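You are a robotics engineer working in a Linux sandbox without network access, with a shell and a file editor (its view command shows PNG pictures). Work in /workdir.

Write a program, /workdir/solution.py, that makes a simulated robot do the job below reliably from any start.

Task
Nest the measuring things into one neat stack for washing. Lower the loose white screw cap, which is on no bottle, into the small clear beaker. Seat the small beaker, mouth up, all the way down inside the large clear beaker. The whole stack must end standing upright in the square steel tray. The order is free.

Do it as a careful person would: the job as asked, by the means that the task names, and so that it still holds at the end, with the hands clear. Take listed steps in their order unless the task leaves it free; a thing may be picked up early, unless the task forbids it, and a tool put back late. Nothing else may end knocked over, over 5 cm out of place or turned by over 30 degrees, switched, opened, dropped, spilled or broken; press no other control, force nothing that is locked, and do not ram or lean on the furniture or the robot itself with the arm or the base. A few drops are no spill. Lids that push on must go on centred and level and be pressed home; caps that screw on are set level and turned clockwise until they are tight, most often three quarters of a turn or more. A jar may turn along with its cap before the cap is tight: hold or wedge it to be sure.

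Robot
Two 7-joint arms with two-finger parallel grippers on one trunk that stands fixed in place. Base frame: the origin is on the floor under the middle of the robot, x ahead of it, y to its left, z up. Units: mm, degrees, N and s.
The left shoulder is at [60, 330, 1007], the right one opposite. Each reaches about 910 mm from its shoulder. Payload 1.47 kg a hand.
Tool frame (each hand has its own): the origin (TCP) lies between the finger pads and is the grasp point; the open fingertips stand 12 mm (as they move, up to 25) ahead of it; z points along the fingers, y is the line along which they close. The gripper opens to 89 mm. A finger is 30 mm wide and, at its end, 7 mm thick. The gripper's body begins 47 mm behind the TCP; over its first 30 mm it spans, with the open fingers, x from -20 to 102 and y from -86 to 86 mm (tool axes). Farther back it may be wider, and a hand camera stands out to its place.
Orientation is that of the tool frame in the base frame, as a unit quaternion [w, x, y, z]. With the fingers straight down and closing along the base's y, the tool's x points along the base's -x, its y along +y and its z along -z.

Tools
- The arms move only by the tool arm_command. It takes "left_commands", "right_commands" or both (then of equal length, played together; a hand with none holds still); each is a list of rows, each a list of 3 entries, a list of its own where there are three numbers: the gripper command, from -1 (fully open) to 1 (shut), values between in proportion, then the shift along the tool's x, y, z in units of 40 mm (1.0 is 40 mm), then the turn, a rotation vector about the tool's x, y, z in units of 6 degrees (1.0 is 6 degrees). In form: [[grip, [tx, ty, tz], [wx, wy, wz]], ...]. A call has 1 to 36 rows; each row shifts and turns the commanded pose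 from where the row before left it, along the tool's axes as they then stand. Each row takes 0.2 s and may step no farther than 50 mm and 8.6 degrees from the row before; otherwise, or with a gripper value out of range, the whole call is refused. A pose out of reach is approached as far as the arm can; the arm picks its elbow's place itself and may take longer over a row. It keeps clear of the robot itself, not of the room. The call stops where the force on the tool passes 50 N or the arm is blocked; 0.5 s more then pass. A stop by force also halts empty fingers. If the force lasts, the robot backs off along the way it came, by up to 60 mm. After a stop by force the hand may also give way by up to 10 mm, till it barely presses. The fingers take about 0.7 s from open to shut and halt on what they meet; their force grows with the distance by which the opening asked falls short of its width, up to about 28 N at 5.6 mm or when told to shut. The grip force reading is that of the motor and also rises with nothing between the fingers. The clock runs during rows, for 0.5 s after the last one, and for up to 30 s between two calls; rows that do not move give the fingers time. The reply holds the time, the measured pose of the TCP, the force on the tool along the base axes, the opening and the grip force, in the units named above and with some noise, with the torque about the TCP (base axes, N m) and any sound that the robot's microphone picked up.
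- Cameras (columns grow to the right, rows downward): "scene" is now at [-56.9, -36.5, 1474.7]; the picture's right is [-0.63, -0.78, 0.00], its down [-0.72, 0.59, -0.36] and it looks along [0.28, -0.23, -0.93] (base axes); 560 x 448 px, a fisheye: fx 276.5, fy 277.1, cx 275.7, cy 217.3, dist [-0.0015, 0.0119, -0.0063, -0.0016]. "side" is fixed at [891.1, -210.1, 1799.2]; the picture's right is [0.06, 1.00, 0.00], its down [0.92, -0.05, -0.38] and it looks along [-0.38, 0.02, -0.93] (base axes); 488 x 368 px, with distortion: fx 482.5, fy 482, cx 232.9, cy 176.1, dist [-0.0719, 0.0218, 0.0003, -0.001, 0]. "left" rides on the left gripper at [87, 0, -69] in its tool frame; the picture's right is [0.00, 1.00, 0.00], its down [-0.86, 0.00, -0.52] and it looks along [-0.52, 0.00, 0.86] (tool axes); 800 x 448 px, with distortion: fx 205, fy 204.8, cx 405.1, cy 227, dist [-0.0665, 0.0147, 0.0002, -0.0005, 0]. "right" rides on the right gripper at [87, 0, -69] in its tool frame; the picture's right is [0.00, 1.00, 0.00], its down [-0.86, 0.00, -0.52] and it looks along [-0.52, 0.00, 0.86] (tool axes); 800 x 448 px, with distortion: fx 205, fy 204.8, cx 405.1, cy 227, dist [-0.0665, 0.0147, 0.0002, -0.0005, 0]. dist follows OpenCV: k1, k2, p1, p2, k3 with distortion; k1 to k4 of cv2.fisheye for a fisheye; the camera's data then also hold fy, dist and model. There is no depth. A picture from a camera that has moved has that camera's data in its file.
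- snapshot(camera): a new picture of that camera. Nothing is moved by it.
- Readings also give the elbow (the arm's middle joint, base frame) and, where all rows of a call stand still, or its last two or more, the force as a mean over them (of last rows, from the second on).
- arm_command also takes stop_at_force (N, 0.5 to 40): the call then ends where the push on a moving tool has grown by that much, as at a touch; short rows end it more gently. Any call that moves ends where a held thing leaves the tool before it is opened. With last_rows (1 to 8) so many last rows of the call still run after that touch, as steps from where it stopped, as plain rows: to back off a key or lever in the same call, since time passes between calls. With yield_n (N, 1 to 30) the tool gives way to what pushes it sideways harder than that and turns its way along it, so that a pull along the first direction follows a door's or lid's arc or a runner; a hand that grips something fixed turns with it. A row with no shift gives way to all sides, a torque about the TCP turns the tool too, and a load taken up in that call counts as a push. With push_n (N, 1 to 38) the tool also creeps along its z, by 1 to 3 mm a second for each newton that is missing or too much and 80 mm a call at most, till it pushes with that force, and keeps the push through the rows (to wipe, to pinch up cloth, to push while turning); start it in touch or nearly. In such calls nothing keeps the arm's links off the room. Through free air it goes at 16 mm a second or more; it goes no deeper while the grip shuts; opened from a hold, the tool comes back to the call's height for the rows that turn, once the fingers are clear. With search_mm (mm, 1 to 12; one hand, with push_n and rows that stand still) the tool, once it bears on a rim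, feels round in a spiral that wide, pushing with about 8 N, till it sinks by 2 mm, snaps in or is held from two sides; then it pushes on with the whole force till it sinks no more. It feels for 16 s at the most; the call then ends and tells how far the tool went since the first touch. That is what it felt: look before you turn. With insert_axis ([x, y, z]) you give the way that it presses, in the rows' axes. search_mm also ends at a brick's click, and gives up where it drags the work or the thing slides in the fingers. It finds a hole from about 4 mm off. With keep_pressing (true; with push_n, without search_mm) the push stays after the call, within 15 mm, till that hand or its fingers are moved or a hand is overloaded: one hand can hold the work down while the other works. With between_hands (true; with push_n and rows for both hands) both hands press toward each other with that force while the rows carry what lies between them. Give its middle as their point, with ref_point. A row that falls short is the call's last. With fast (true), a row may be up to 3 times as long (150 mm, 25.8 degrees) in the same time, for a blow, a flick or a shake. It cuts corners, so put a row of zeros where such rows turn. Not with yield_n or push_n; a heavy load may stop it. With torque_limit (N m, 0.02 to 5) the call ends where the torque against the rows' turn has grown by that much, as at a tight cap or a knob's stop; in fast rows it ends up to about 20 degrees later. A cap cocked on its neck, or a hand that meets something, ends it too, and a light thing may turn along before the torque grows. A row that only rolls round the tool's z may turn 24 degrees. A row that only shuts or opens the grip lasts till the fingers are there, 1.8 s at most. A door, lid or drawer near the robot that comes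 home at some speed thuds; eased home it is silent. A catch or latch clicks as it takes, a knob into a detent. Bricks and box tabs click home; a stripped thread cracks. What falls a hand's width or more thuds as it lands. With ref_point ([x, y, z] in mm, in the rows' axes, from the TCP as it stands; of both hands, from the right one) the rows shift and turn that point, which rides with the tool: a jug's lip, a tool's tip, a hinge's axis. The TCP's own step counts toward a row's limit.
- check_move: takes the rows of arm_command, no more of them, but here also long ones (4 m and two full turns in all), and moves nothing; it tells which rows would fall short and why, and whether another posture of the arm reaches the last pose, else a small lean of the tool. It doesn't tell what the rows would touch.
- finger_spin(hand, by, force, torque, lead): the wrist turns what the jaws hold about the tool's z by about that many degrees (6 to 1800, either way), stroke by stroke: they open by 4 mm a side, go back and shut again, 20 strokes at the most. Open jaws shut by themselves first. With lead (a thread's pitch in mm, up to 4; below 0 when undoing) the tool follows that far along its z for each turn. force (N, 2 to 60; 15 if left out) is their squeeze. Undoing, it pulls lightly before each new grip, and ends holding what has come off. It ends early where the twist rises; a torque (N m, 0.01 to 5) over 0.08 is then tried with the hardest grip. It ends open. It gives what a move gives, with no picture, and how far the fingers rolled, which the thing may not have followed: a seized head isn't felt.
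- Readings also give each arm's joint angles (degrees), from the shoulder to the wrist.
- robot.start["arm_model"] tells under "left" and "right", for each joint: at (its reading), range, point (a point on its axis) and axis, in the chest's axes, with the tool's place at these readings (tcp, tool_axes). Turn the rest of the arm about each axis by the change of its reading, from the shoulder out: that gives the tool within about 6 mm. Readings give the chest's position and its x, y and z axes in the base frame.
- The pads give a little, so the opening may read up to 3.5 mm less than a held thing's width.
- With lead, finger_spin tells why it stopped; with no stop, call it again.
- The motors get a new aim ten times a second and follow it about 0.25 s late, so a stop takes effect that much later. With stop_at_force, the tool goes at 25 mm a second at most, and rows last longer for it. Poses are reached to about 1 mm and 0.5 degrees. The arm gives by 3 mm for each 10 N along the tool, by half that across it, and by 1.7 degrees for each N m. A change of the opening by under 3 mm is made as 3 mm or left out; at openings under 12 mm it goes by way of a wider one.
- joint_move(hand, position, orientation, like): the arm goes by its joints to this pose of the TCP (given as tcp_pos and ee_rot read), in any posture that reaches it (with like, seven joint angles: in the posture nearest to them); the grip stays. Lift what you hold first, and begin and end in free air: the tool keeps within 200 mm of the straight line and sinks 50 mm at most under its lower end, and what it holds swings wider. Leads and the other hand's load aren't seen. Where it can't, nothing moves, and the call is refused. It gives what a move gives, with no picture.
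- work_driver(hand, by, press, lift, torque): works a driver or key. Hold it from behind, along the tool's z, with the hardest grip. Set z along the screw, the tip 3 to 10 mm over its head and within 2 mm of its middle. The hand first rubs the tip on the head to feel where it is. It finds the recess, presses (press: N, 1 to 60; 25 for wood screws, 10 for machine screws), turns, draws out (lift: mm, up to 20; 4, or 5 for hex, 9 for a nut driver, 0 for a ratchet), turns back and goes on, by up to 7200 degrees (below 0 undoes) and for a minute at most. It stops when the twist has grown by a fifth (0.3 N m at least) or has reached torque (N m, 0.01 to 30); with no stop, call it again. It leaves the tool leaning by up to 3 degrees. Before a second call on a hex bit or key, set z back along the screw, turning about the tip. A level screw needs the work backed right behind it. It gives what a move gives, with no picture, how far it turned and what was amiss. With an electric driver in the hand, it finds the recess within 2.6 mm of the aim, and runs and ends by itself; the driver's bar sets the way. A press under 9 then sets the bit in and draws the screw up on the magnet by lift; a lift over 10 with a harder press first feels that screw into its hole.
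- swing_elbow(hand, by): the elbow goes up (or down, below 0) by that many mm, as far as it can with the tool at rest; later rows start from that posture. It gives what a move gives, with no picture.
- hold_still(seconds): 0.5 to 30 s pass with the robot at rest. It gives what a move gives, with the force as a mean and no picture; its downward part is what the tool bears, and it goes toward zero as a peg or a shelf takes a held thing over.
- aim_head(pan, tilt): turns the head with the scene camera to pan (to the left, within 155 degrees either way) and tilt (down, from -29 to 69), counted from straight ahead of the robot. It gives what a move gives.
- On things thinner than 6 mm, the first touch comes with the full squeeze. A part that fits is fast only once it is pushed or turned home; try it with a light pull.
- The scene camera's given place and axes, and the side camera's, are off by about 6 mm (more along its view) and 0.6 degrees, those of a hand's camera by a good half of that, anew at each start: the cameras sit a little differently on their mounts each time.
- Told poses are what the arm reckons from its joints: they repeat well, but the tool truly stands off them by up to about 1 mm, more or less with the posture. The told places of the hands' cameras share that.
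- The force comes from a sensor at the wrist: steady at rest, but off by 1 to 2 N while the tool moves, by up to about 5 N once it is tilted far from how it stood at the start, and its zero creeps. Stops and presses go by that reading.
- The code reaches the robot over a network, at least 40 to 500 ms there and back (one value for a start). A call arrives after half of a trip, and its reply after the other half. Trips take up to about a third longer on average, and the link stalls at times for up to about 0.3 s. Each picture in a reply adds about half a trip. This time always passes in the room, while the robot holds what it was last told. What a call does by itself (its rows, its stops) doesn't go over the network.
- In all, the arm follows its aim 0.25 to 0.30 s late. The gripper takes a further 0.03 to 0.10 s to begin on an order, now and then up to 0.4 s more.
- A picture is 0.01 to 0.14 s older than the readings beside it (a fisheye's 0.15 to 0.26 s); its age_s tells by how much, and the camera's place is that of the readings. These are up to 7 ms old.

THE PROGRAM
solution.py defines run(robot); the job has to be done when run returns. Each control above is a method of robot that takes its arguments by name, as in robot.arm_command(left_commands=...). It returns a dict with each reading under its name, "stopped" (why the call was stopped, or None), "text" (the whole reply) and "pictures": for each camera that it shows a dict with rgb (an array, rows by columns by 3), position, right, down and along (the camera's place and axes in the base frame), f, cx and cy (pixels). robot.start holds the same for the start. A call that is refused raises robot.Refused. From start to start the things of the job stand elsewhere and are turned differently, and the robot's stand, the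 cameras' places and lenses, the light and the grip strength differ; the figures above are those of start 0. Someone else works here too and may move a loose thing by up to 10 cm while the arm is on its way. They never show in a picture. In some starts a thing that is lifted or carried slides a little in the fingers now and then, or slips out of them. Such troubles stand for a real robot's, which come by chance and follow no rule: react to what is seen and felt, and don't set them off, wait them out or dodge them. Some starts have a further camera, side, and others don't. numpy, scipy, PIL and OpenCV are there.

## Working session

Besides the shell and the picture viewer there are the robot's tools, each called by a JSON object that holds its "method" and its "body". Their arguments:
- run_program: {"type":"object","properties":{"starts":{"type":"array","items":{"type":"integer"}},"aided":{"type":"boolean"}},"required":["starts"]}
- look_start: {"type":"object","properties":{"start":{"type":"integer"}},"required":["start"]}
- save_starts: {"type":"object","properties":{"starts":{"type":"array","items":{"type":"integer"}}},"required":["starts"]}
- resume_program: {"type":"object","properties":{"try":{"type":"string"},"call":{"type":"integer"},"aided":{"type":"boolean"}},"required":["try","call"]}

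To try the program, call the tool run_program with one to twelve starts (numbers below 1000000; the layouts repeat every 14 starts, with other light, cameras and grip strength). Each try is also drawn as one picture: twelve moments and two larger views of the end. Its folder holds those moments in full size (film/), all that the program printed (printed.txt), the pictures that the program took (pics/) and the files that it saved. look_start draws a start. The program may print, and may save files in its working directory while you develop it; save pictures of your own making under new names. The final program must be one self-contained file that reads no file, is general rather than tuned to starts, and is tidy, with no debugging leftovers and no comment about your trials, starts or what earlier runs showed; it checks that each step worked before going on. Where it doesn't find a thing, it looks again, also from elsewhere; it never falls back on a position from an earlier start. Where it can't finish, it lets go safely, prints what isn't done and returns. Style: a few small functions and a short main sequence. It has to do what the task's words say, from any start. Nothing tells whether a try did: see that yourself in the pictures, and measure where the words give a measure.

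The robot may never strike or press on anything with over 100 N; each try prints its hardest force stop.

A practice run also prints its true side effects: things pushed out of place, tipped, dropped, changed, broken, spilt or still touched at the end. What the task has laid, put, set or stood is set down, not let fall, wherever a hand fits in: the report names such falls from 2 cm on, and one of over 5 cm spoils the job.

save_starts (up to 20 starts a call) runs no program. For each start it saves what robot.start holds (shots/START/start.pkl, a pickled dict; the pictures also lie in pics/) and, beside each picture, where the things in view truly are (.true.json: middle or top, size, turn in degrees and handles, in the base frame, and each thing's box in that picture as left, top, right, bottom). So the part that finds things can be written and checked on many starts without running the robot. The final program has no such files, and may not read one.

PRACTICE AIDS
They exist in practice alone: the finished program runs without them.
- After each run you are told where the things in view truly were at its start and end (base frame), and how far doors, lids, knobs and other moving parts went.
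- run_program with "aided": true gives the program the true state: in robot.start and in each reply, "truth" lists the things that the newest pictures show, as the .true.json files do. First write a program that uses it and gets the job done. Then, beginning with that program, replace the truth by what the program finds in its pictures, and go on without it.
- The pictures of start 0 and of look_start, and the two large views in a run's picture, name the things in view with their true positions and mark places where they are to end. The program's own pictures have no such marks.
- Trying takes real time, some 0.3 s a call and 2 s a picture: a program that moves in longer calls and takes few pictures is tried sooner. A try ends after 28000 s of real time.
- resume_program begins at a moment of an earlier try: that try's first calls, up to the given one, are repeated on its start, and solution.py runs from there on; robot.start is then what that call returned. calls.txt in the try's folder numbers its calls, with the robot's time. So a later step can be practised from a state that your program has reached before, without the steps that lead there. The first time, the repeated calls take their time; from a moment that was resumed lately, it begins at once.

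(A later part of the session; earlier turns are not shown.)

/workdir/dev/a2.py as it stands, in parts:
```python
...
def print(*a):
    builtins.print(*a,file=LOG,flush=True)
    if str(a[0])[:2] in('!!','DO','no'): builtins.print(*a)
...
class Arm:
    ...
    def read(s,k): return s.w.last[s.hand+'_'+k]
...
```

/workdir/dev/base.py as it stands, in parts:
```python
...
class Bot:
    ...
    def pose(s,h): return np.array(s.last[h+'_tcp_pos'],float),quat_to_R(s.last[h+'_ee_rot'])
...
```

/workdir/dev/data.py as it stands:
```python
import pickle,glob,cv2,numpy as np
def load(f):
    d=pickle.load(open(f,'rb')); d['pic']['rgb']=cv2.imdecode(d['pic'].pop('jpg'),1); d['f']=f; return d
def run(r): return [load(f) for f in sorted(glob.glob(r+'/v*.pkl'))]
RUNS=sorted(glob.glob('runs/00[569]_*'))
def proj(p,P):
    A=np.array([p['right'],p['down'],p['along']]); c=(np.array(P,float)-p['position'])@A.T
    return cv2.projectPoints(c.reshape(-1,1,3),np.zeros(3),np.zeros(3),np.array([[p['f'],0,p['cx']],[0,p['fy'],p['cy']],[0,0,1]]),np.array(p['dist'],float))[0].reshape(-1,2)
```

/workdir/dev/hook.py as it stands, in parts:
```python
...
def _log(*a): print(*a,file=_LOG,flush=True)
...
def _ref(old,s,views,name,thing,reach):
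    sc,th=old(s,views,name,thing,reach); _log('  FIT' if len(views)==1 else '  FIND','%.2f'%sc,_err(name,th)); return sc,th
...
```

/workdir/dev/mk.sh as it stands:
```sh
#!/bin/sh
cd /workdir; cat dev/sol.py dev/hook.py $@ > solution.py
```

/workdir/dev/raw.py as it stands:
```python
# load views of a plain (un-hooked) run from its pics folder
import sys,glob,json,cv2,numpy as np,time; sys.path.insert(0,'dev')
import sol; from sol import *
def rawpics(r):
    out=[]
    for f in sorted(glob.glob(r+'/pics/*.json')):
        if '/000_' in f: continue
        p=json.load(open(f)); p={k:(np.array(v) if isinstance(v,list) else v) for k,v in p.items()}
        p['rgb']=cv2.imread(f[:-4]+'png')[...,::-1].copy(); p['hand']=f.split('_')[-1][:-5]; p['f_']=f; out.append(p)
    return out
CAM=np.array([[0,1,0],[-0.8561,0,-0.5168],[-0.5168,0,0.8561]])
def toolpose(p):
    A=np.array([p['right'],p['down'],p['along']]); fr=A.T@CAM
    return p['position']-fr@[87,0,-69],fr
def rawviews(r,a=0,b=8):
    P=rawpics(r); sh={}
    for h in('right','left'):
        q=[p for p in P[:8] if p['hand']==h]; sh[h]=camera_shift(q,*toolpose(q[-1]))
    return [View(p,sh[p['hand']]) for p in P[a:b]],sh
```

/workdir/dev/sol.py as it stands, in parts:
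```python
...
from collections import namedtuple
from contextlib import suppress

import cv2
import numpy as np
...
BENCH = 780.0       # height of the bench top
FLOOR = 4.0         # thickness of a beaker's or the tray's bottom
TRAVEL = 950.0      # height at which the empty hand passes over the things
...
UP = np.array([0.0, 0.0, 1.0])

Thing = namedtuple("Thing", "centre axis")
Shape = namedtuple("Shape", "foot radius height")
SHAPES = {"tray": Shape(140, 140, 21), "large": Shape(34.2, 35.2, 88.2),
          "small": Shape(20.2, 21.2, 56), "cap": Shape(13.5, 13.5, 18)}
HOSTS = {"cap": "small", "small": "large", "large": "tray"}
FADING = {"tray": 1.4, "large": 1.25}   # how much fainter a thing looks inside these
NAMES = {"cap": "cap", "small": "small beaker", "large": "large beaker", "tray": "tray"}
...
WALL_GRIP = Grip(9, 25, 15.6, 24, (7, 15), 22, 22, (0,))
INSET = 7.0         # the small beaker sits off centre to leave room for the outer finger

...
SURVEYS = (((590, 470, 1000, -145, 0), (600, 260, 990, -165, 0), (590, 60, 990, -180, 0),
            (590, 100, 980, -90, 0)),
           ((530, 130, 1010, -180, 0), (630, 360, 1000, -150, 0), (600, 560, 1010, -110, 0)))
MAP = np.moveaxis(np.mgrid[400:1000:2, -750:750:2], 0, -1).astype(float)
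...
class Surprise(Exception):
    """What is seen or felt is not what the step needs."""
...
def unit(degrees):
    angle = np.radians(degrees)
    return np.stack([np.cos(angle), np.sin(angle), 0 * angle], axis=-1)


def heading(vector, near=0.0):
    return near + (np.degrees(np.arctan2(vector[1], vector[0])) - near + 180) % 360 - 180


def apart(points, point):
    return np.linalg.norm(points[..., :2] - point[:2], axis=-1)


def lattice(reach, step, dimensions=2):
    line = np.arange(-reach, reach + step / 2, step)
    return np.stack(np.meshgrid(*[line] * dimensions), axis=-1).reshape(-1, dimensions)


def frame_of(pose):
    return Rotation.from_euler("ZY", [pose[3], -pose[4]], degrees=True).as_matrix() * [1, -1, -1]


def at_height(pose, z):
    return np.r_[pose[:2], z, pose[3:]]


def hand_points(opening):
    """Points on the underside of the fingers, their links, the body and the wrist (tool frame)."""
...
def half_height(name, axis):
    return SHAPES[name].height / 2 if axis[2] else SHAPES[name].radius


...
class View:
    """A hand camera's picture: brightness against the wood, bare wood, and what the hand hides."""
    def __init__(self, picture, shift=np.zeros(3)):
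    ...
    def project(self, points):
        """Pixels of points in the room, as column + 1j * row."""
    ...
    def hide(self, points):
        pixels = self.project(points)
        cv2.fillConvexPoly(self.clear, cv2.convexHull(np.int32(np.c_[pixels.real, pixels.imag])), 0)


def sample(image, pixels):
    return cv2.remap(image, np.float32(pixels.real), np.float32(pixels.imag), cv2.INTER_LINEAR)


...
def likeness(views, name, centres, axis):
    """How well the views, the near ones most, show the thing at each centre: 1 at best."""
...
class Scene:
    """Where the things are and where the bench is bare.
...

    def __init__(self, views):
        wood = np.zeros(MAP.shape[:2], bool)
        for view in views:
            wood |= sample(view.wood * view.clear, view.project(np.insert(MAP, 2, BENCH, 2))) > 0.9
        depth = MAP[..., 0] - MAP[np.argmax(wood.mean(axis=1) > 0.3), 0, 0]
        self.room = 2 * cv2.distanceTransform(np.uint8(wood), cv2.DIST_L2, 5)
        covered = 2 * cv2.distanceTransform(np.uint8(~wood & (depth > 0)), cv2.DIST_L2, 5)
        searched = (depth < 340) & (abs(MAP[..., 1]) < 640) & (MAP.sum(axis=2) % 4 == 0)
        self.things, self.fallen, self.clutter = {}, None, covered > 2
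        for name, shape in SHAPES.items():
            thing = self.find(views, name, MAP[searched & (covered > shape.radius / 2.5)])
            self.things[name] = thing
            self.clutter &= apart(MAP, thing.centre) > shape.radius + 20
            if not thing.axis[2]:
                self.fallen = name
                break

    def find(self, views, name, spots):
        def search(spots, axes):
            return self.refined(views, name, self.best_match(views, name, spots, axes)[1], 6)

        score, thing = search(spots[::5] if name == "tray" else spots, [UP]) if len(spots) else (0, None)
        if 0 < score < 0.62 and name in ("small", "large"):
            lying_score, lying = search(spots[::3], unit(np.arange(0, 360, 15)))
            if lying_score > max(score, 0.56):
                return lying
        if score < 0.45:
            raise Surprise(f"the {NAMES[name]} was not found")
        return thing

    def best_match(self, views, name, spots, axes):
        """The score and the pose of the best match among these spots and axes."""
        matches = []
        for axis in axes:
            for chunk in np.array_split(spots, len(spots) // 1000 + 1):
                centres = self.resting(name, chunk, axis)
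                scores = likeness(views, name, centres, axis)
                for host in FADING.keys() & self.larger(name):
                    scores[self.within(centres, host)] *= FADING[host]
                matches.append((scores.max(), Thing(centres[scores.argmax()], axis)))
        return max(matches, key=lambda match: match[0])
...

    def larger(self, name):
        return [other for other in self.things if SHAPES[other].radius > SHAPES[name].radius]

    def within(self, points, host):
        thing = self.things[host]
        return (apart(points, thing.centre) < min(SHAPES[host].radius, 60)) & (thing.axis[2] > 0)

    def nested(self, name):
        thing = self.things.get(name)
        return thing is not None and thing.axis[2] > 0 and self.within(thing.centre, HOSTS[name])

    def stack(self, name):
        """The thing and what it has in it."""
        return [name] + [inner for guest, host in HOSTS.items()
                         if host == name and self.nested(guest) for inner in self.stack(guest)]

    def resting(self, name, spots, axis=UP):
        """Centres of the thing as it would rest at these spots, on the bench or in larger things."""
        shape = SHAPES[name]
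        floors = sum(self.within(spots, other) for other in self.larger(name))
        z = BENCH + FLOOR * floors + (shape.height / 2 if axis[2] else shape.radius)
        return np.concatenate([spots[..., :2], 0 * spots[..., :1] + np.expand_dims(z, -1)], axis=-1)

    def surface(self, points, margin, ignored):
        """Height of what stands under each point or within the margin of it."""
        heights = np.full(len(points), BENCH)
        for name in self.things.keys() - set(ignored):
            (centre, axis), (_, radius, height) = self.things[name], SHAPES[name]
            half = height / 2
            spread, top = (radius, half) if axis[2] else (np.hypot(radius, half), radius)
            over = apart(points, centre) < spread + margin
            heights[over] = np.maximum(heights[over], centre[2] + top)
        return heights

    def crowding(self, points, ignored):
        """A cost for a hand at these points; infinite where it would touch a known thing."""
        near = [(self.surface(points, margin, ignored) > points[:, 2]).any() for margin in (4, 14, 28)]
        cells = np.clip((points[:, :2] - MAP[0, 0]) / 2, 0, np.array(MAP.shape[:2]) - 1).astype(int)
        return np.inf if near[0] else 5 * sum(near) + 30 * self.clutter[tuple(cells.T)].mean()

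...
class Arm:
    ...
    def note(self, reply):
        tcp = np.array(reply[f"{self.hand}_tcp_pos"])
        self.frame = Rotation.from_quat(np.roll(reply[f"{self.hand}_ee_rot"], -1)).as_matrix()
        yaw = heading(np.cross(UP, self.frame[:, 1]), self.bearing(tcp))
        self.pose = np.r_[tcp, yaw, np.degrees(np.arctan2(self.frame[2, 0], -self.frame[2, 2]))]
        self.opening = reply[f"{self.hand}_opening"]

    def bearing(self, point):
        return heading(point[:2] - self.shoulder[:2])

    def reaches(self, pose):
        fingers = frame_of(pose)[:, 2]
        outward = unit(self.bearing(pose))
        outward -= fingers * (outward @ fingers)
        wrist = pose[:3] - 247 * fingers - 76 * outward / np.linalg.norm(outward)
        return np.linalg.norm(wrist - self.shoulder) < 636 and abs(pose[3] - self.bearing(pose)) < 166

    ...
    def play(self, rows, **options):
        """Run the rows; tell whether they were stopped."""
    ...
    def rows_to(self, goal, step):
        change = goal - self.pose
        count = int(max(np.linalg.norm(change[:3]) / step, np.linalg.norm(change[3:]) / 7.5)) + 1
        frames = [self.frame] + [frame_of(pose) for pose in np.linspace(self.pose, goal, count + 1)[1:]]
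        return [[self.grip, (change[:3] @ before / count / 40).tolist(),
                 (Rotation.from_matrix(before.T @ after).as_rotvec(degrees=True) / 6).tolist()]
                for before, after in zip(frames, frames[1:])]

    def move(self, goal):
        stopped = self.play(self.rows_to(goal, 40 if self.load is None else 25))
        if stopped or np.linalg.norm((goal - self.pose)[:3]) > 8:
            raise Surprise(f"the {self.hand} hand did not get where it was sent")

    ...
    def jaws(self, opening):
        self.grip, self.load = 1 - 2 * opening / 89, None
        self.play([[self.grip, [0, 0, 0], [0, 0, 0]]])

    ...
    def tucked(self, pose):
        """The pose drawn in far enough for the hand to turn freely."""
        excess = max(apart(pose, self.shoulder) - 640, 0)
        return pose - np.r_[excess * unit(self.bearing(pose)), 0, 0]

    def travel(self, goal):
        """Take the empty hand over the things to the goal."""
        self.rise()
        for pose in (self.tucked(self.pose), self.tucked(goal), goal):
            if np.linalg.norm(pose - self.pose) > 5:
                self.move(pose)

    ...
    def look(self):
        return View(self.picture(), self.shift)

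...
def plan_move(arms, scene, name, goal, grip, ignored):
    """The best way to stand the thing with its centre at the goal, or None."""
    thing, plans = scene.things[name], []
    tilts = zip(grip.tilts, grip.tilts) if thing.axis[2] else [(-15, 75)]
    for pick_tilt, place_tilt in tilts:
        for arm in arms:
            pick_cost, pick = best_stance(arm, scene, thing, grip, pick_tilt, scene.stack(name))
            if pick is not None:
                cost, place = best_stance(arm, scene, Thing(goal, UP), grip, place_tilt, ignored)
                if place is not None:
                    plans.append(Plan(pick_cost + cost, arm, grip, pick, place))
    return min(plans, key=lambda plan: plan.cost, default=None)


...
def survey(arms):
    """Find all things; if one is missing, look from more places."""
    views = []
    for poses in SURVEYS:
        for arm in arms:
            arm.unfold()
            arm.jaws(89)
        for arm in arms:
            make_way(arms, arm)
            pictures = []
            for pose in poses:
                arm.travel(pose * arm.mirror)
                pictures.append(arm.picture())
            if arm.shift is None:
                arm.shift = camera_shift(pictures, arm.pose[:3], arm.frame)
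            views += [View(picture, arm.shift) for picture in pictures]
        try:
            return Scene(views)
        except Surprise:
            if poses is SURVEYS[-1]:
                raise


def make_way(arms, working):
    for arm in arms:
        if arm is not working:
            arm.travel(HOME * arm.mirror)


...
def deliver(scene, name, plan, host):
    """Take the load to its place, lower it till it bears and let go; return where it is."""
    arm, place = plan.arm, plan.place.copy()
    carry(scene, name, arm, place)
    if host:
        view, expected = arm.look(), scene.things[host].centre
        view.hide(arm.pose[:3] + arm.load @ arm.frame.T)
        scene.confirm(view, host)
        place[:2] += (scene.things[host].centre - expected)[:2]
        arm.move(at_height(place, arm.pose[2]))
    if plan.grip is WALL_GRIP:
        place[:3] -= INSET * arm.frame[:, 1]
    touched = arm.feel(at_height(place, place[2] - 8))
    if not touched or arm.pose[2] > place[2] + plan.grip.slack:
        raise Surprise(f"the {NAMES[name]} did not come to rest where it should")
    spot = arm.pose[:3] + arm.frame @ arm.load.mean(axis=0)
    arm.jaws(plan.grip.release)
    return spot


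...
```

```bash
cd /workdir && python3 - <<'EOF'
s=open('dev/sol.py').read()
a=s.index('    def __init__(self, views):\n        wood'); b=s.index('    def larger(self')
s=s[:a]+'''    def __init__(self, views):
        wood = np.zeros(MAP.shape[:2], bool)
        for view in views:
            wood |= sample(view.wood * view.clear, view.project(np.insert(MAP, 2, BENCH, 2))) > 0.9
        self.front = MAP[np.argmax(wood.mean(axis=1) > 0.3), 0, 0]
        self.room = 2 * cv2.distanceTransform(np.uint8(wood), cv2.DIST_L2, 5)
        self.clutter = ~wood & (MAP[..., 0] > self.front + 10)
        self.things, self.fallen = {}, None
        for name, shape in SHAPES.items():
            thing = self.things[name] = self.find(views, name)
            self.clutter &= apart(MAP, thing.centre) > shape.radius + 20
            if name in BEAKERS and not thing.axis[2]:
                self.fallen = name
                break

    def find(self, views, name):
        score, thing = self.search(views, name, 10 if name == "tray" else 3, [UP])
        if name in BEAKERS and score < 0.62:
            lying_score, lying = self.search(views, name, 6, unit(np.arange(0, 360, 15)))
            if lying_score > max(score, 0.56):
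                return lying
        if score < 0.45:
            raise Surprise(f"the {NAMES[name]} was not found")
        return thing

    def search(self, views, name, step, axes):
        """Scan the front of the bench patch by patch and refine the most promising matches."""
        spots = np.mgrid[-640:640:step, self.front:self.front + 340:step][::-1].reshape(2, -1).T
        matches = [self.best_match(views, name, patch, [axis])
                   for patch in np.array_split(spots, 100 // step) for axis in axes]
        matches.sort(key=score_of)
        return max((self.refined(views, name, thing, 2 * step) for _, thing in matches[-5:]), key=score_of)

    def best_match(self, views, name, spots, axes):
        """The score and the pose of the best match among these spots and axes."""
        matches = []
        for axis in axes:
            centres = self.resting(name, spots, axis)
            scores = likeness(views, name, centres, axis)
            for host in FADING.keys() & self.larger(name):
                scores[self.within(centres, host)] *= FADING[host]
            matches.append((scores.max(), Thing(centres[scores.argmax()], axis)))
        return max(matches, key=score_of)

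    def refined(self, views, name, thing, reach):
        for reach, turn in ((reach, 5), (reach / 8, 1)):
            if name == "cap":
                axes = [UP, *unit(np.arange(0, 180, 15))]
            else:
                axes = [UP] if thing.axis[2] else unit(heading(thing.axis) + turn * np.arange(-3, 4))
            spots = thing.centre[:2] + lattice(reach, reach / 10)
            score, thing = self.best_match(views, name, spots, axes)
        return score, thing

    def confirm(self, view, name):
        """Check that the thing is about where it is thought to be, and measure its place anew."""
        reach, needed = (100, 0.25) if name == "tray" else (15, 0.4)
        score, thing = self.refined([view], name, self.things[name], reach)
        if score < needed:
            raise Surprise(f"the {NAMES[name]} is not where it should be")
        self.things[name] = thing

'''+s[b:]
s=s.replace('''        return thing is not None and thing.axis[2] > 0 and self.within(thing.centre, HOSTS[name])''','''        return thing is not None and name != self.fallen and self.within(thing.centre, HOSTS[name])''')
s=s.replace('''        shape = SHAPES[name]
        floors = sum(self.within(spots, other) for other in self.larger(name))
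        z = BENCH + FLOOR * floors + (shape.height / 2 if axis[2] else shape.radius)''','''        floors = sum(self.within(spots, other) for other in self.larger(name))
        z = BENCH + FLOOR * floors + half_height(name, axis)''')
s=s.replace('''HOSTS = {''','''BEAKERS = ("small", "large")
HOSTS = {''')
s=s.replace('''from contextlib import suppress
''','''from contextlib import suppress
from operator import itemgetter
''').replace('''Thing = namedtuple("Thing", "centre axis")
''','''Thing = namedtuple("Thing", "centre axis")
score_of = itemgetter(0)
''')
open('dev/sol.py','w').write(s)
EOF
cat > dev/ev.py <<'EOF'
# offline evaluation of the survey on saved pictures:  ev.py RUNGLOB...
import sys; sys.path.insert(0,'dev')
from raw import *
import data
from multiprocessing import Pool
cv2.setNumThreads(1)
def surveys(r,maxpic=40):
    D=[data.load(f) for f in sorted(glob.glob(r+'/v*.pkl'))[:maxpic]]; sh={d['hand']:d['shift'] for d in D if d.get('shift') is not None}
    out=[]; cur=[]
    for d in D+[None]:
        if d is not None and d['pose'][2]>970 and not d['loaded'] and not(cur and cur[-1]['hand']=='left' and d['hand']=='right'): cur.append(d); continue
        if len(cur)>=6 and cur[0]['hand']=='right' and cur[0]['pose'][0]>560: out.append((cur[0]['f'][-7:-4],[View(x['pic'],sh.get(x['hand'],np.zeros(3))) for x in cur],cur[-1]['T']))
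        cur=[d] if d is not None and d['pose'][2]>970 else []
    return out
LOG=[]; _ref=Scene.refined
def ref(s,V,k,th,r):
    sc,t=_ref(s,V,k,th,r); LOG.append((k,sc,t)); return sc,t
Scene.refined=ref
def one(r):
    res=[]
    for n,V,T in surveys(r)[:MAXS]:
        LOG.clear(); t0=time.time(); S=Scene.__new__(Scene); msg=''
        try: S.__init__(V)
        except Surprise as e: msg=str(e)
        line='%s:%s'%(r[5:],n)
        for k in SHAPES:
            L=[(sc,t) for kk,sc,t in LOG if kk==k]
            if not L or k not in T: continue
            good=lambda t: apart(t.centre,T[k]['xy'])<12 and (k=='cap' or (T[k]['tilt']<30)==bool(t.axis[2]))
            tr=max([sc for sc,t in L if good(t)],default=0); fa=max([(sc,t) for sc,t in L if not good(t)],default=(0,None),key=lambda m:m[0])
            th=S.things.get(k); 
            line+=' | %s%s %.2f/%.2f'%(k[0],'' if T[k]['tilt']<30 else '~%d'%T[k]['tilt'],tr,fa[0])+(' e%.0f%s'%(apart(th.centre,T[k]['xy']),'' if th.axis[2] else '@%.0f'%heading(th.axis)) if th else '')+(' F%s'%np.round(fa[1].centre[:2]).astype(int) if fa[0]>tr-.12 else '')+('' if th and good(th) else ' BAD')
        res.append(line+' %.0fs %s'%(time.time()-t0,msg))
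    return res
MAXS=2
if __name__=='__main__':
    R=[r for g in sys.argv[1:] for r in sorted(glob.glob('runs/'+g+'*'))]
    with Pool(2) as p:
        for res in p.imap(one,R):
            for l in res: print(l,flush=True)
EOF
OMP_NUM_THREADS=1 OPENBLAS_NUM_THREADS=1 timeout 570 python3 dev/ev.py 010 011 012 013 014
```

```text
011_start18:021 | t 0.67/0.40 e4 | l 0.66/0.30 e0 | s 0.77/0.54 e1 | c 0.93/0.40 e2 21s 
012_start22:001 | t 0.77/0.27 e3 | l 0.78/0.31 e1 | s 0.81/0.39 e1 | c 0.88/0.47 e3 27s 
012_start22:010 | t 0.76/0.35 e1 | l 0.78/0.30 e1 | s 0.79/0.40 e1 | c 0.77/0.48 e6 27s 
012_start23:001 | t 0.66/0.24 e0 | l 0.72/0.30 e1 | s 0.78/0.44 e1 | c 0.89/0.37 e3 28s 
012_start23:010 | t 0.67/0.20 e0 | l 0.72/0.31 e1 | s 0.80/0.44 e1 | c 0.90/0.37 e3 28s 
012_start24:001 | t 0.71/0.25 e3 | l 0.71/0.41 e1 | s 0.66/0.40 e1 | c 0.91/0.46 e2 28s 
012_start24:013 | t 0.71/0.25 e2 | l 0.68/0.41 e1 | s 0.75/0.42 e0 | c~90 0.72/0.45 e5@165 28s 
013_start25:001 | t 0.70/0.35 e6 | l 0.68/0.31 e2 | s 0.75/0.48 e1 | c 0.91/0.43 e4 28s 
013_start25:010 | t 0.70/0.35 e5 | l 0.68/0.28 e1 | s 0.75/0.48 e1 | c 0.93/0.43 e3 28s 
013_start26:001 | t 0.79/0.36 e5 | l 0.71/0.28 e2 | s 0.71/0.48 e2 | c 0.89/0.37 e3 28s 
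013_start26:010 | t 0.79/0.36 e5 | l 0.72/0.28 e2 | s 0.71/0.47 e2 | c 0.89/0.37 e3 28s 
013_start27:001 | t 0.73/0.19 e2 | l 0.77/0.30 e1 | s 0.73/0.39 e0 | c 0.87/0.37 e2 28s 
013_start27:012 | t 0.73/0.20 e4 | l 0.75/0.31 e1 | s~88 0.80/0.42 e1@129 41s 
014_start28:001 | t 0.78/0.28 e4 | l 0.71/0.29 e1 | s 0.84/0.41 e1 | c 0.92/0.47 e2 27s 
014_start28:012 | t 0.79/0.29 e4 | l 0.70/0.29 e1 | s~88 0.79/0.58 e2@59 41s 
014_start29:001 | t 0.85/0.25 e1 | l 0.67/0.30 e2 | s 0.70/0.42 e2 | c 0.78/0.52 e4 27s 
014_start29:012 | t 0.85/0.20 e2 | l 0.68/0.28 e2 | s~88 0.74/0.53 e1@73 42s 
014_start31:001 | t 0.86/0.18 e3 | l 0.73/0.28 e1 | s 0.68/0.39 e3 | c 0.92/0.47 e3 27s 
014_start31:012 | t 0.86/0.20 e2 | l 0.75/0.29 e2 | s 0.70/0.42 e3 | c 0.74/0.45 e5 28s 
```

```bash
cd /workdir && cat > dev/ev2.py <<'EOF'
# offline: single-view cap confirmation on all close pictures
import sys; sys.path.insert(0,'dev')
from raw import *
import data
cv2.setNumThreads(1)
for r in [r for g in sys.argv[1:] for r in sorted(glob.glob('runs/'+g+'*'))]:
    out=[]
    for f in sorted(glob.glob(r+'/v*.pkl'))[:38]:
        d=data.load(f); T=d['T']
        if 'cap' not in T or d['pose'][2]>960 or d['loaded'] or d.get('shift') is None or apart(d['pose'],T['cap']['xy'])>60: continue
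        S=Scene.__new__(Scene); S.things={k:Thing(np.r_[T[k]['xy'],T[k]['z']],UP) for k in ('tray','large','small') if k in T}
        v=View(d['pic'],d['shift']); c=np.r_[T['cap']['xy']+[3,-4],789]
        sc,th=S.refined([v],'cap',Thing(c,UP),15)
        out.append('%s z%.0f n%d t%d %.2f e%.1f%s'%(f[-7:-4],d['pose'][2],sum(S.within(c,k) for k in S.things),T['cap']['tilt'],sc,apart(th.centre,T['cap']['xy']),'' if th.axis[2] else 'L'))
    print(r[5:],' | '.join(out),flush=True)
EOF
OMP_NUM_THREADS=1 timeout 500 python3 dev/ev2.py 010 011 012 013 014
```

```text
010_start0 007 z839 n0 t0 0.92 e3.6L | 009 z950 n1 t0 0.75 e1.2 | 019 z876 n1 t0 0.78 e0.4 | 021 z950 n2 t0 0.58 e1.5 | 022 z909 n2 t0 0.87 e1.1L | 024 z949 n3 t0 0.78 e3.1L
010_start3 007 z838 n0 t0 0.87 e3.5L | 009 z951 n1 t0 0.74 e0.8 | 010 z876 n1 t0 0.77 e1.0 | 012 z951 n2 t0 0.66 e1.9 | 013 z908 n2 t0 0.98 e1.8L | 015 z950 n3 t0 0.86 e0.8
011_start15 007 z839 n0 t0 0.81 e0.5 | 009 z950 n1 t0 0.73 e2.3 | 010 z877 n1 t0 0.79 e0.7 | 012 z950 n2 t0 0.65 e2.7 | 013 z909 n2 t0 0.93 e2.4L | 015 z950 n3 t0 0.86 e1.5
011_start16 007 z839 n0 t0 0.91 e0.8 | 009 z950 n1 t0 0.79 e2.1 | 010 z877 n1 t0 0.83 e1.7 | 012 z951 n2 t0 0.68 e0.8 | 013 z907 n2 t0 0.63 e1.0 | 015 z950 n3 t0 0.73 e1.3
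011_start18 007 z838 n0 t0 0.89 e3.8L | 009 z950 n1 t0 0.76 e2.2 | 010 z876 n1 t0 0.79 e1.0 | 012 z950 n2 t0 0.59 e1.6 | 013 z909 n2 t0 0.95 e0.9
011_start19 007 z839 n0 t0 0.92 e0.7 | 009 z949 n1 t0 0.75 e2.0 | 010 z877 n1 t0 0.80 e1.1 | 012 z950 n2 t0 0.64 e2.5 | 013 z908 n2 t0 0.98 e1.4
011_start20 007 z840 n0 t0 0.88 e4.2L | 009 z950 n1 t0 0.74 e0.7 | 012 z876 n1 t0 0.78 e1.1 | 014 z950 n2 t0 0.64 e0.6 | 015 z908 n2 t0 0.55 e1.4 | 017 z949 n3 t0 0.83 e2.1
011_start21 007 z837 n0 t0 0.92 e4.6L | 009 z950 n1 t0 0.73 e1.5 | 012 z876 n1 t0 0.76 e1.8 | 014 z950 n2 t0 0.55 e2.4 | 015 z909 n2 t0 0.64 e1.5 | 017 z950 n3 t0 0.72 e2.7
012_start22 018 z840 n0 t0 0.92 e3.9L | 020 z950 n1 t0 0.80 e0.9 | 021 z876 n1 t0 0.84 e0.9 | 030 z877 n1 t90 0.82 e0.6L | 032 z951 n2 t90 0.61 e1.8L | 033 z908 n2 t90 0.79 e3.4L | 035 z950 n3 t90 0.65 e2.6L
012_start23 009 z839 n0 t0 0.90 e0.8 | 018 z840 n0 t0 0.93 e3.6L | 020 z950 n1 t0 0.76 e0.2 | 021 z876 n1 t0 0.78 e0.2 | 030 z876 n1 t90 0.57 e10.0L | 032 z950 n2 t90 0.54 e11.7 | 033 z908 n2 t90 0.77 e3.4L
012_start24 009 z839 n0 t0 0.88 e0.5 | 011 z950 n1 t0 0.79 e0.8 | 012 z876 n1 t0 0.82 e1.3 | 021 z876 n1 t90 0.75 e4.0L | 023 z950 n2 t90 0.63 e6.4 | 024 z908 n2 t90 0.71 e3.8L | 026 z949 n3 t90 0.78 e4.2L
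013_start25 018 z839 n0 t0 0.88 e4.3L | 020 z949 n1 t0 0.77 e1.4 | 029 z875 n0 t90 0.80 e0.7L | 038 z877 n0 t90 0.79 e3.3L
013_start26 018 z839 n0 t0 0.92 e4.1L | 027 z838 n0 t0 0.85 e1.7 | 029 z950 n1 t0 0.76 e2.2 | 038 z863 n1 t91 0.61 e8.1L
013_start27 009 z838 n0 t0 0.91 e1.7L | 011 z950 n1 t0 0.70 e0.6 | 020 z863 n1 t90 0.55 e4.2L | 021 z950 n1 t0 0.77 e0.5 | 022 z876 n1 t0 0.81 e3.2L | 023 z949 n1 t0 0.79 e0.7
014_start28 009 z839 n0 t0 0.91 e3.0L | 011 z951 n1 t0 0.77 e1.6
014_start29 009 z839 n0 t0 0.76 e2.1 | 011 z950 n1 t0 0.74 e2.3 | 020 z862 n0 t180 0.93 e1.0
014_start31 009 z838 n0 t0 0.91 e6.3L | 011 z950 n1 t0 0.72 e2.7 | 020 z876 n1 t0 0.75 e1.8 | 021 z951 n1 t0 0.77 e3.1 | 022 z877 n1 t0 0.79 e2.5 | 024 z950 n2 t0 0.61 e3.1 | 025 z909 n2 t0 0.95 e3.8 | 027 z951 n3 t0 0.83 e3.1
```

```bash
cd /workdir && cat > /tmp/a.py <<'EOF'
import sys; sys.path.insert(0,'dev')
from ev import *
V,sh=rawviews('runs/015_start100',0,8); S=Scene(V); print([(k,round(sc,2),np.round(t.centre[:2]).tolist()) for k,sc,t in LOG if sc>.4])
for n,V,T in surveys('runs/014_start29')[2:4]:
    LOG.clear(); S=Scene(V); print(n,T['cap'],[(k,round(sc,2),np.round(t.centre[:2]).tolist(),t.axis[2]) for k,sc,t in LOG if k=='cap'])
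EOF
OMP_NUM_THREADS=1 timeout 500 python3 /tmp/a.py | sed 's/np.float64//g'
```

```text
[('tray', (0.66), [639.0, -198.0]), ('large', (0.67), [649.0, -4.0]), ('small', (0.79), [544.0, 368.0]), ('small', (0.79), [544.0, 368.0]), ('cap', (0.77), [725.0, 506.0])]
022 {'xy': array([577., 257.]), 'z': 789.0, 'tilt': 180, 'yaw': 73.0, 'foot': 780.0} [('cap', (0.38), [833.0, -561.0], (0.0)), ('cap', (0.39), [833.0, -559.0], (0.0)), ('cap', (0.38), [641.0, 28.0], (1.0)), ('cap', (0.48), [776.0, -281.0], (0.0)), ('cap', (0.62), [579.0, 259.0], (1.0))]
033 {'xy': array([577., 257.]), 'z': 789.0, 'tilt': 180, 'yaw': 73.0, 'foot': 780.0} [('cap', (0.4), [835.0, -561.0], (0.0)), ('cap', (0.35), [632.0, 111.0], (1.0)), ('cap', (0.4), [835.0, -561.0], (0.0)), ('cap', (0.47), [778.0, -282.0], (1.0)), ('cap', (0.64), [579.0, 259.0], (1.0))]
```

```bash
cd /workdir && python3 - <<'EOF'
s=open('dev/sol.py').read()
def rep(a,b):
    global s
    assert s.count(a)==1,(s.count(a),a); s=s.replace(a,b)
rep('''        for reach, turn in ((reach, 5), (reach / 8, 1)):
            if name == "cap":
                axes = [UP, *unit(np.arange(0, 180, 15))]
''','''        """The best match near the thing. A cap may lie any way up, which one view cannot tell."""
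        for reach, turn in ((reach, 5), (reach / 8, 1)):
            if name == "cap" and (len(views) > 1 or self.nested(name)):
                axes = [UP, *unit(np.arange(-90, 90, 15))]
''')
rep('''    def __init__(self, views):
        wood''','''    def __init__(self, views, needed):
        wood''')
rep('self.find(views, name)\n','self.find(views, name, needed)\n')
rep('def find(self, views, name):','def find(self, views, name, needed):')
rep('if score < 0.45:','if score < needed:')
rep('''    for poses in SURVEYS:
        for arm in arms:''','''    for poses, needed in zip(SURVEYS, (0.56, 0.45)):
        for arm in arms:''')
rep('return Scene(views)','return Scene(views, needed)')
rep('''"""Find all things; if one is missing, look from more places."""''','''"""Find all things; if one is missing or doubtful, look from more places."""''')
rep('''    tilts = zip(grip.tilts, grip.tilts) if thing.axis[2] else [(-15, 75)]
    for pick_tilt, place_tilt in tilts:
''','''    for pick_tilt, place_tilt in RIGHTING if name == scene.fallen else zip(grip.tilts, grip.tilts):
''')
rep('''INSET = 7.0 ''','''RIGHTING = ((-15, 75), (0, 75), (10, 75))   # tilts to take a fallen beaker and to set it on its foot
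INSET = 7.0 ''')
rep('''        view, expected = arm.look(), scene.things[host].centre
        view.hide(arm.pose[:3] + arm.load @ arm.frame.T)
        scene.confirm(view, host)
        place[:2] += (scene.things[host].centre - expected)[:2]
''','''        view, load = arm.look(), arm.pose[:3] + arm.load @ arm.frame.T
        view.hide(load)
        scene.confirm(view, host)
        place[:2] = (arm.pose[:3] + scene.things[host].centre - load.mean(axis=0))[:2]
''')
rep('''            (centre, axis), (_, radius, height) = self.things[name], SHAPES[name]
            half = height / 2
            spread, top = (radius, half) if axis[2] else (np.hypot(radius, half), radius)
            over = apart(points, centre) < spread + margin
            heights[over] = np.maximum(heights[over], centre[2] + top)
''','''            (centre, axis), (_, radius, height) = self.things[name], SHAPES[name]
            over = apart(points, centre) < np.hypot(radius, 0 if axis[2] else height / 2) + margin
            heights[over] = np.maximum(heights[over], centre[2] + half_height(name, axis))
''')
open('dev/sol.py','w').write(s)
e=open('dev/ev.py').read().replace('S.__init__(V)','S.__init__(V,.45)'); open('dev/ev.py','w').write(e)
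EOF
cat > dev/x_rand.py <<'EOF'

# dev experiment: one made-up mishap per try, chosen by the start's first readings
import random as _r
_done=[0]; _carry=carry; _nest=nest; _R=_r.SystemRandom(); _KIND=_R.choice(_KINDS); _log('!! DEV kind',_KIND)
def carry(scene,name,arm,place):
    if _KIND[0]=='drop' and name==_KIND[1] and not _done[0]:
        _done[0]=1; p=arm.pose.copy(); arm.move(at_height(p,p[2]+_KIND[2]))
        q=arm.pose.copy(); q[4]+=_KIND[3]; arm.move(arm.tucked(q)); arm.jaws(60 if name!='large' else 89); arm.robot.hold_still(seconds=1.5)
        raise Surprise('DEV drop')
    if _KIND[0]=='host' and name==_KIND[1] and not _done[0]:
        _done[0]=1; _carry(scene,name,arm,place); raise Surprise('DEV host gone')
    return _carry(scene,name,arm,place)
def nest(arms,scene,name):
    if _KIND[0]=='tip' and name==_KIND[1] and not _done[0]:
        _done[0]=1; c=scene.things[name].centre; sh=SHAPES[name]; arm=min(arms,key=lambda a:apart(a.shoulder,c)); make_way(arms,arm)
        ds=list(range(0,360,15)); _R.shuffle(ds); free=MAP[scene.room>sh.radius+5]
        for d in ds:
            a=c-(sh.radius+22)*unit(d); b=c+(sh.height*.6-sh.radius)*unit(d); yaw=heading(unit(d+90),arm.bearing(c))
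            if abs(yaw-arm.bearing(c))>150: yaw=heading(unit(d-90),arm.bearing(c))
            z=BENCH+sh.height+24-8; A=np.r_[a[:2],z,yaw,0]; B=np.r_[b[:2],z,yaw,0]
            if apart(free,c+(sh.height+sh.radius)*unit(d)).min()<3 and arm.reaches(A) and arm.reaches(B) and all(scene.crowding(P[:3]+hand_points(0)@frame_of(P).T,scene.stack(name))<12 for P in(A,B)): break
        _log('!! DEV push',d); arm.travel(at_height(A,TRAVEL)); arm.jaws(0); arm.move(A); arm.play(arm.rows_to(B,25)); arm.robot.hold_still(seconds=2)
        raise Surprise('DEV tip')
    return _nest(arms,scene,name)
EOF
echo "_KINDS=[('drop','cap',45,25)]" > /tmp/k.py; sh dev/mk.sh /tmp/k.py dev/x_rand.py; cat dev/rec.sh dev/sum.py
```

```text
for f in runs/$1*/log.txt; do echo $f; awk '/DEV/{p=1} p' $f | grep -E 'FIT|FIND|==|!!' | grep -v 'tray \[' | cut -c1-125 | awk "/TRANSFER $2/{print; exit} {print}" | head -${3:-24}; done
import sys,glob,re,numpy as np
from collections import defaultdict
S=defaultdict(list)
for f in sorted(sum((glob.glob('runs/%s*/log.txt'%p) for p in sys.argv[1:]),[])):
    line=f.split('/')[1]+': '; cur=None; n=0; q=[]
    for l in open(f):
        w=l.split()
        if w[0]=='==': cur=w[2]+'>'+w[3]; n=0; line+='%s(%s %s t%s) '%(cur,w[4][0],w[6],w[-1][:-3])
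        elif w[0]=='!!': line+='!!'+' '.join(w[2:])+'!! '
        elif w[0] in('FIT','FIND'):
            m=re.search(r'err \[(.*?)\]',l); e=np.hypot(*map(float,m.group(1).split())) if m else np.nan; n+=1
            S[(w[0],cur if w[0]=='FIT' else '',n if w[0]=='FIT' else 0,w[2])].append((float(w[1]),e))
    print(line)
for k in sorted(S):
    a=np.array(S[k]); print(*k,len(a),'score',np.sort(a[:,0])[:3],'med %.2f'%np.median(a[:,0]),'err',np.round(np.sort(a[:,1])[::-1][:3],1))
```

{"method": "run_program", "body": {"starts": [32,33,34,35], "aided": true}}

```text
start 32: the program ran to its end; ended at 244 s after 115 calls; force stops 0; side effects: none; picture: runs/016_start32/film.png
truly, at the start (base frame, mm): spare screw cap middle [579.0, 157.0, 789.0], turned -46.0 degrees; beaker small top [633.0, 378.0, 784.0], turned -34.0 degrees; small beaker middle [633.0, 378.0, 808.0], turned -34.0 degrees; beaker top [613.0, 279.0, 784.0], turned -79.0 degrees; large beaker middle [613.0, 279.0, 824.0], turned -79.0 degrees; drip tray top [612.0, -206.0, 784.0], turned -79.0 degrees
truly, at the end (base frame, mm): spare screw cap middle [620.0, -212.0, 801.0], turned -103.0 degrees; beaker small top [619.0, -211.0, 792.0], turned -80.0 degrees; small beaker middle [619.0, -211.0, 816.0], turned -80.0 degrees; beaker top [622.0, -202.0, 788.0], turned -114.0 degrees; large beaker middle [622.0, -202.0, 828.0], turned -114.0 degrees; drip tray top [612.0, -206.0, 784.0], turned -79.0 degrees; overcap middle [803.0, 435.0, 914.0], turned -78.0 degrees; clear square bottle pump head middle [803.0, 435.0, 916.0], slid to -0.0 (shut 0.0, open 5.0); drip tray middle [612.0, -206.0, 791.0], turned -79.0 degrees; short treatment pump middle [803.0, 435.0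, 848.0], turned -78.0 degrees; square bottle middle [803.0, 435.0, 838.0], turned -78.0 degrees; stirring paddle middle [785.0, -507.0, 784.0], turned -87.0 degrees
truly, parts that move: clear square bottle pump head slides from 0 (shut) to 5 (open) mm: -0 at the start, -0 to -0 on the way, -0 at the end; clear lotion sample bottle pump head slides from 0 (shut) to 5 (open) mm: -0 at the start, -0 to -0 on the way, -0 at the end; clear round bottle pump head slides from 0 (shut) to 5 (open) mm: -0 at the start, -0 to -0 on the way, -0 at the end; brown slim bottle pump head slides from 0 (shut) to 5 (open) mm: -0 at the start, -0 to -0 on the way, -0 at the end
Trouble: DEV drop.

start 33: the program ran to its end; ended at 309 s after 143 calls; force stops 0; side effects: none; picture: runs/016_start33/film.png
truly, at the start (base frame, mm): spare screw cap middle [645.0, 414.0, 789.0], turned -128.0 degrees; beaker small top [528.0, 70.0, 784.0], turned 71.0 degrees; small beaker middle [528.0, 70.0, 808.0], turned 71.0 degrees; beaker top [672.0, 317.0, 784.0], turned -141.0 degrees; large beaker middle [672.0, 317.0, 824.0], turned -141.0 degrees; drip tray top [620.0, -138.0, 784.0], turned -57.0 degrees; drip tray middle [620.0, -138.0, 791.0], turned -57.0 degrees
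truly, at the end (base frame, mm): spare screw cap middle [630.0, -146.0, 801.0], turned 70.0 degrees; beaker small top [628.0, -148.0, 792.0], turned 77.0 degrees; small beaker middle [628.0, -148.0, 816.0], turned 77.0 degrees; beaker top [627.0, -139.0, 788.0], turned -179.0 degrees; large beaker middle [627.0, -139.0, 828.0], turned -179.0 degrees; drip tray top [620.0, -138.0, 784.0], turned -57.0 degrees; overcap middle [803.0, 485.0, 914.0], turned -78.0 degrees; clear square bottle pump head middle [803.0, 485.0, 916.0], slid to -0.0 (shut 0.0, open 5.0); short treatment pump middle [803.0, 485.0, 848.0], turned -78.0 degrees; square bottle middle [803.0, 485.0, 838.0], turned -78.0 degrees; drip tray middle [620.0, -138.0, 791.0], turned -57.0 degrees; stirring paddle middle [786.0, -525.0, 784.0], turned -87.0 degrees
truly, parts that move: clear square bottle pump head slides from 0 (shut) to 5 (open) mm: -0 at the start, -0 to -0 on the way, -0 at the end; clear lotion sample bottle pump head slides from 0 (shut) to 5 (open) mm: -0 at the start, -0 to -0 on the way, -0 at the end; clear round bottle pump head slides from 0 (shut) to 5 (open) mm: -0 at the start, -0 to -0 on the way, -0 at the end; first spare pump head slides from 0 (shut) to 5 (open) mm: -0 at the start, -0 to -0 on the way, -0 at the end
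Trouble: the cap is not where it should be.
Trouble: DEV drop.

start 34: the program ran to its end; ended at 360 s after 162 calls; force stops 0; side effects: none; picture: runs/016_start34/film.png
truly, at the start (base frame, mm): spare screw cap middle [674.0, 403.0, 789.0], turned 5.0 degrees; beaker small top [591.0, 241.0, 784.0], turned 102.0 degrees; small beaker middle [591.0, 241.0, 808.0], turned 102.0 degrees; beaker top [719.0, -8.0, 784.0], turned -95.0 degrees; large beaker middle [719.0, -8.0, 824.0], turned -95.0 degrees; drip tray top [646.0, -271.0, 784.0], turned 91.0 degrees
truly, at the end (base frame, mm): spare screw cap middle [649.0, -287.0, 801.0], turned -67.0 degrees; beaker small top [649.0, -288.0, 792.0], turned 64.0 degrees; small beaker middle [649.0, -288.0, 816.0], turned 64.0 degrees; beaker top [650.0, -278.0, 788.0], turned -116.0 degrees; large beaker middle [650.0, -278.0, 828.0], turned -116.0 degrees; drip tray top [646.0, -271.0, 784.0], turned 91.0 degrees; drip tray middle [646.0, -271.0, 791.0], turned 91.0 degrees; overcap middle [803.0, 435.0, 914.0], turned -78.0 degrees; clear square bottle pump head middle [803.0, 435.0, 916.0], slid to -0.0 (shut 0.0, open 5.0); short treatment pump middle [803.0, 435.0, 848.0], turned -78.0 degrees; square bottle middle [803.0, 435.0, 838.0], turned -78.0 degrees
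truly, parts that move: clear square bottle pump head slides from 0 (shut) to 5 (open) mm: -0 at the start, -0 to -0 on the way, -0 at the end; clear lotion sample bottle pump head slides from 0 (shut) to 5 (open) mm: -0 at the start, -0 to -0 on the way, -0 at the end; clear round bottle pump head slides from 0 (shut) to 5 (open) mm: -0 at the start, -0 to -0 on the way, -0 at the end; brown slim bottle pump head slides from 0 (shut) to 5 (open) mm: -0 at the start, -0 to -0 on the way, -0 at the end
Trouble: the cap is not where it should be.
Trouble: DEV drop.

start 35: the program ran to its end; ended at 297 s after 131 calls; force stops 0; side effects: none; picture: runs/016_start35/film.png
truly, at the start (base frame, mm): spare screw cap middle [664.0, 324.0, 789.0], turned 22.0 degrees; beaker small top [617.0, -61.0, 784.0], turned 49.0 degrees; small beaker middle [617.0, -61.0, 808.0], turned 49.0 degrees; beaker top [703.0, 29.0, 784.0], turned -74.0 degrees; large beaker middle [703.0, 29.0, 824.0], turned -74.0 degrees; drip tray top [622.0, -319.0, 784.0], turned 10.0 degrees
truly, at the end (base frame, mm): spare screw cap middle [621.0, -329.0, 801.0], turned -29.0 degrees; beaker small top [618.0, -326.0, 792.0], turned 24.0 degrees; small beaker middle [618.0, -326.0, 816.0], turned 24.0 degrees; beaker top [625.0, -321.0, 788.0], turned -116.0 degrees; large beaker middle [625.0, -321.0, 828.0], turned -116.0 degrees; drip tray top [622.0, -319.0, 784.0], turned 10.0 degrees; drip tray middle [622.0, -319.0, 791.0], turned 10.0 degrees; overcap middle [803.0, 435.0, 914.0], turned -78.0 degrees; clear square bottle pump head middle [803.0, 435.0, 916.0], slid to -0.0 (shut 0.0, open 5.0); short treatment pump middle [803.0, 435.0, 848.0],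 turned -78.0 degrees; square bottle middle [803.0, 435.0, 838.0], turned -78.0 degrees
truly, parts that move: clear square bottle pump head slides from 0 (shut) to 5 (open) mm: -0 at the start, -0 to -0 on the way, -0 at the end; clear lotion sample bottle pump head slides from 0 (shut) to 5 (open) mm: -0 at the start, -0 to -0 on the way, -0 at the end; clear round bottle pump head slides from 0 (shut) to 5 (open) mm: -0 at the start, -0 to -0 on the way, -0 at the end; first spare pump head slides from 0 (shut) to 5 (open) mm: -0 at the start, -0 to -0 on the way, -0 at the end; third spare pump head slides from 0 (shut) to 5 (open) mm: -0 at the start, -0 to -0 on the way, -0 at the end
Trouble: DEV drop.
```

```bash
cd /workdir && cat > dev/rec.py <<'EOF'
# compact story of each try: best FIND per thing, FITs, transfers, surprises
import sys,glob,re,numpy as np
for f in sorted(sum((glob.glob('runs/%s*/log.txt'%p) for p in sys.argv[1:]),[])):
    out=[]; best=None
    def fmt(l):
        w=l.split(); m=re.search(r'err \[(.*?)\].*tilt (\d+)',l); ax=re.search(r'ax \[(.*?)\]',l)
        return w[2][0]+w[1][1:]+('L' if ax else '')+('e%.0f'%np.hypot(*map(float,m.group(1).split()))+('~'+m.group(2) if int(m.group(2))>20 else '') if m else '')
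    for l in open(f):
        w=l.split()
        if best and not(w[0]=='FIND' and w[2]==best.split()[2]): out.append(fmt(best).upper()); best=None
        if w[0]=='FIND':
            if not best or float(w[1])>float(best.split()[1]): best=l
        elif w[0]=='FIT': out.append(fmt(l))
        elif w[0]=='==': out.append('['+w[2]+'>'+w[3]+' '+w[4][0]+' t'+w[11][:-3]+'/'+w[-1][:-3]+']')
        elif w[0]=='!!': out.append('!!'+' '.join(w[1:]).replace('SURPRISE ','')+'!!')
    if best: out.append(fmt(best).upper())
    print(f.split('/')[1]+':',*out)
EOF
python3 dev/rec.py 016
```

```text
016_start32: !!DEV kind ('drop', 'cap', 45, 25)!! T.71E5 L.76E2 S.70E1 C.84E1 [cap>small l t0/0] c.88e1 !!DEV drop!! T.72E4 L.77E2 S.71E2 C.86E2~180 [cap>small l t0/0] c.91e1~180 s.81e2 s.74e1 c.62e1~180 [small>large l t0/0] s.80e0 l.78e1 l.82e2 s.74e1 c.55Le17~180 [large>tray l t20/20] l.87e3 t.57e12 t.46e5 l.62e2 s.82e3 c.54Le17~180
016_start33: !!DEV kind ('drop', 'cap', 45, 25)!! T.66E7 L.72E1 S.85E1 C.86E4 [cap>small l t0/0] c.09e49 !!the cap is not where it should be!! T.67E6 L.74E1 S.84E0 C.89E2 [cap>small l t0/0] c.87e2 !!DEV drop!! T.67E6 L.75E1 S.85E0 C.83E1~180 [cap>small l t0/0] c.92e1~180 s.81e1 s.72e1 c.56e1~180 [small>large l t0/0] s.74e0 l.81e1 l.77e0 s.75e1 c.59Le20~180 [large>tray l t20/20] l.88e0 t.39e7 t.59e4 l.70e0 s.72e1 c.59e20~180
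016_start34: !!DEV kind ('drop', 'cap', 45, 25)!! T.77E3 L.73E0 S.82E1 C.88E3 [cap>small l t0/0] c.07e44 !!the cap is not where it should be!! T.77E3 L.73E0 S.81E1 C.90E3 [cap>small l t0/0] c.89e1 !!DEV drop!! T.77E1 L.73E1 S.80E1 C.88E60~25 [cap>small l t0/0] c.92e60~25 s.84e0 s.73e1 c.56e1~180 [large>None r t20/20] l.89e2 l.74e0 [small>large l t0/0] s.80e2 l.76e1 l.70e1 s.71e1 c.65Le20~180 [large>tray r t0/0] l.75e0 t.48e7 t.65e6 l.83e1 s.81e2 c.85Le18~180
016_start35: !!DEV kind ('drop', 'cap', 45, 25)!! T.78E7 L.75E1 S.84E1 C.91E2 [cap>small l t0/0] c.89e2 !!DEV drop!! T.79E7 L.77E1 S.84E1 C.91E3 [cap>small l t0/0] c.90e1 s.79e1 s.82e1 c.75e2 [large>None l t10/10] l.90e1 l.75e0 [small>large r t0/0] s.84e0 l.82e1 l.76e1 s.93e1 c.67e1 [large>tray r t0/0] l.83e1 t.60e2 t.68e11 l.94e1 s.03e1 c.86Le3
```

```bash
cd /workdir; cat > dev/x_end.py <<'EOF'

_run=run
def run(robot):
    _run(robot); _log('!! DEV end survey')
    rep=robot.hold_still(seconds=.5); arms=[Arm(robot,'right',-1),Arm(robot,'left',1)]
    for a in arms: a.note(rep)
    with suppress(Surprise):
        s=survey(arms); _log('!! DEV nested',[k for k in HOSTS if s.nested(k)])
EOF
echo "_KINDS=[('tip','large'),('tip','small'),('tip','small'),('host','small'),('host','large'),('host','cap')]" > /tmp/k.py; sh dev/mk.sh /tmp/k.py dev/x_rand.py dev/x_end.py
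```

```text
(no output)
```

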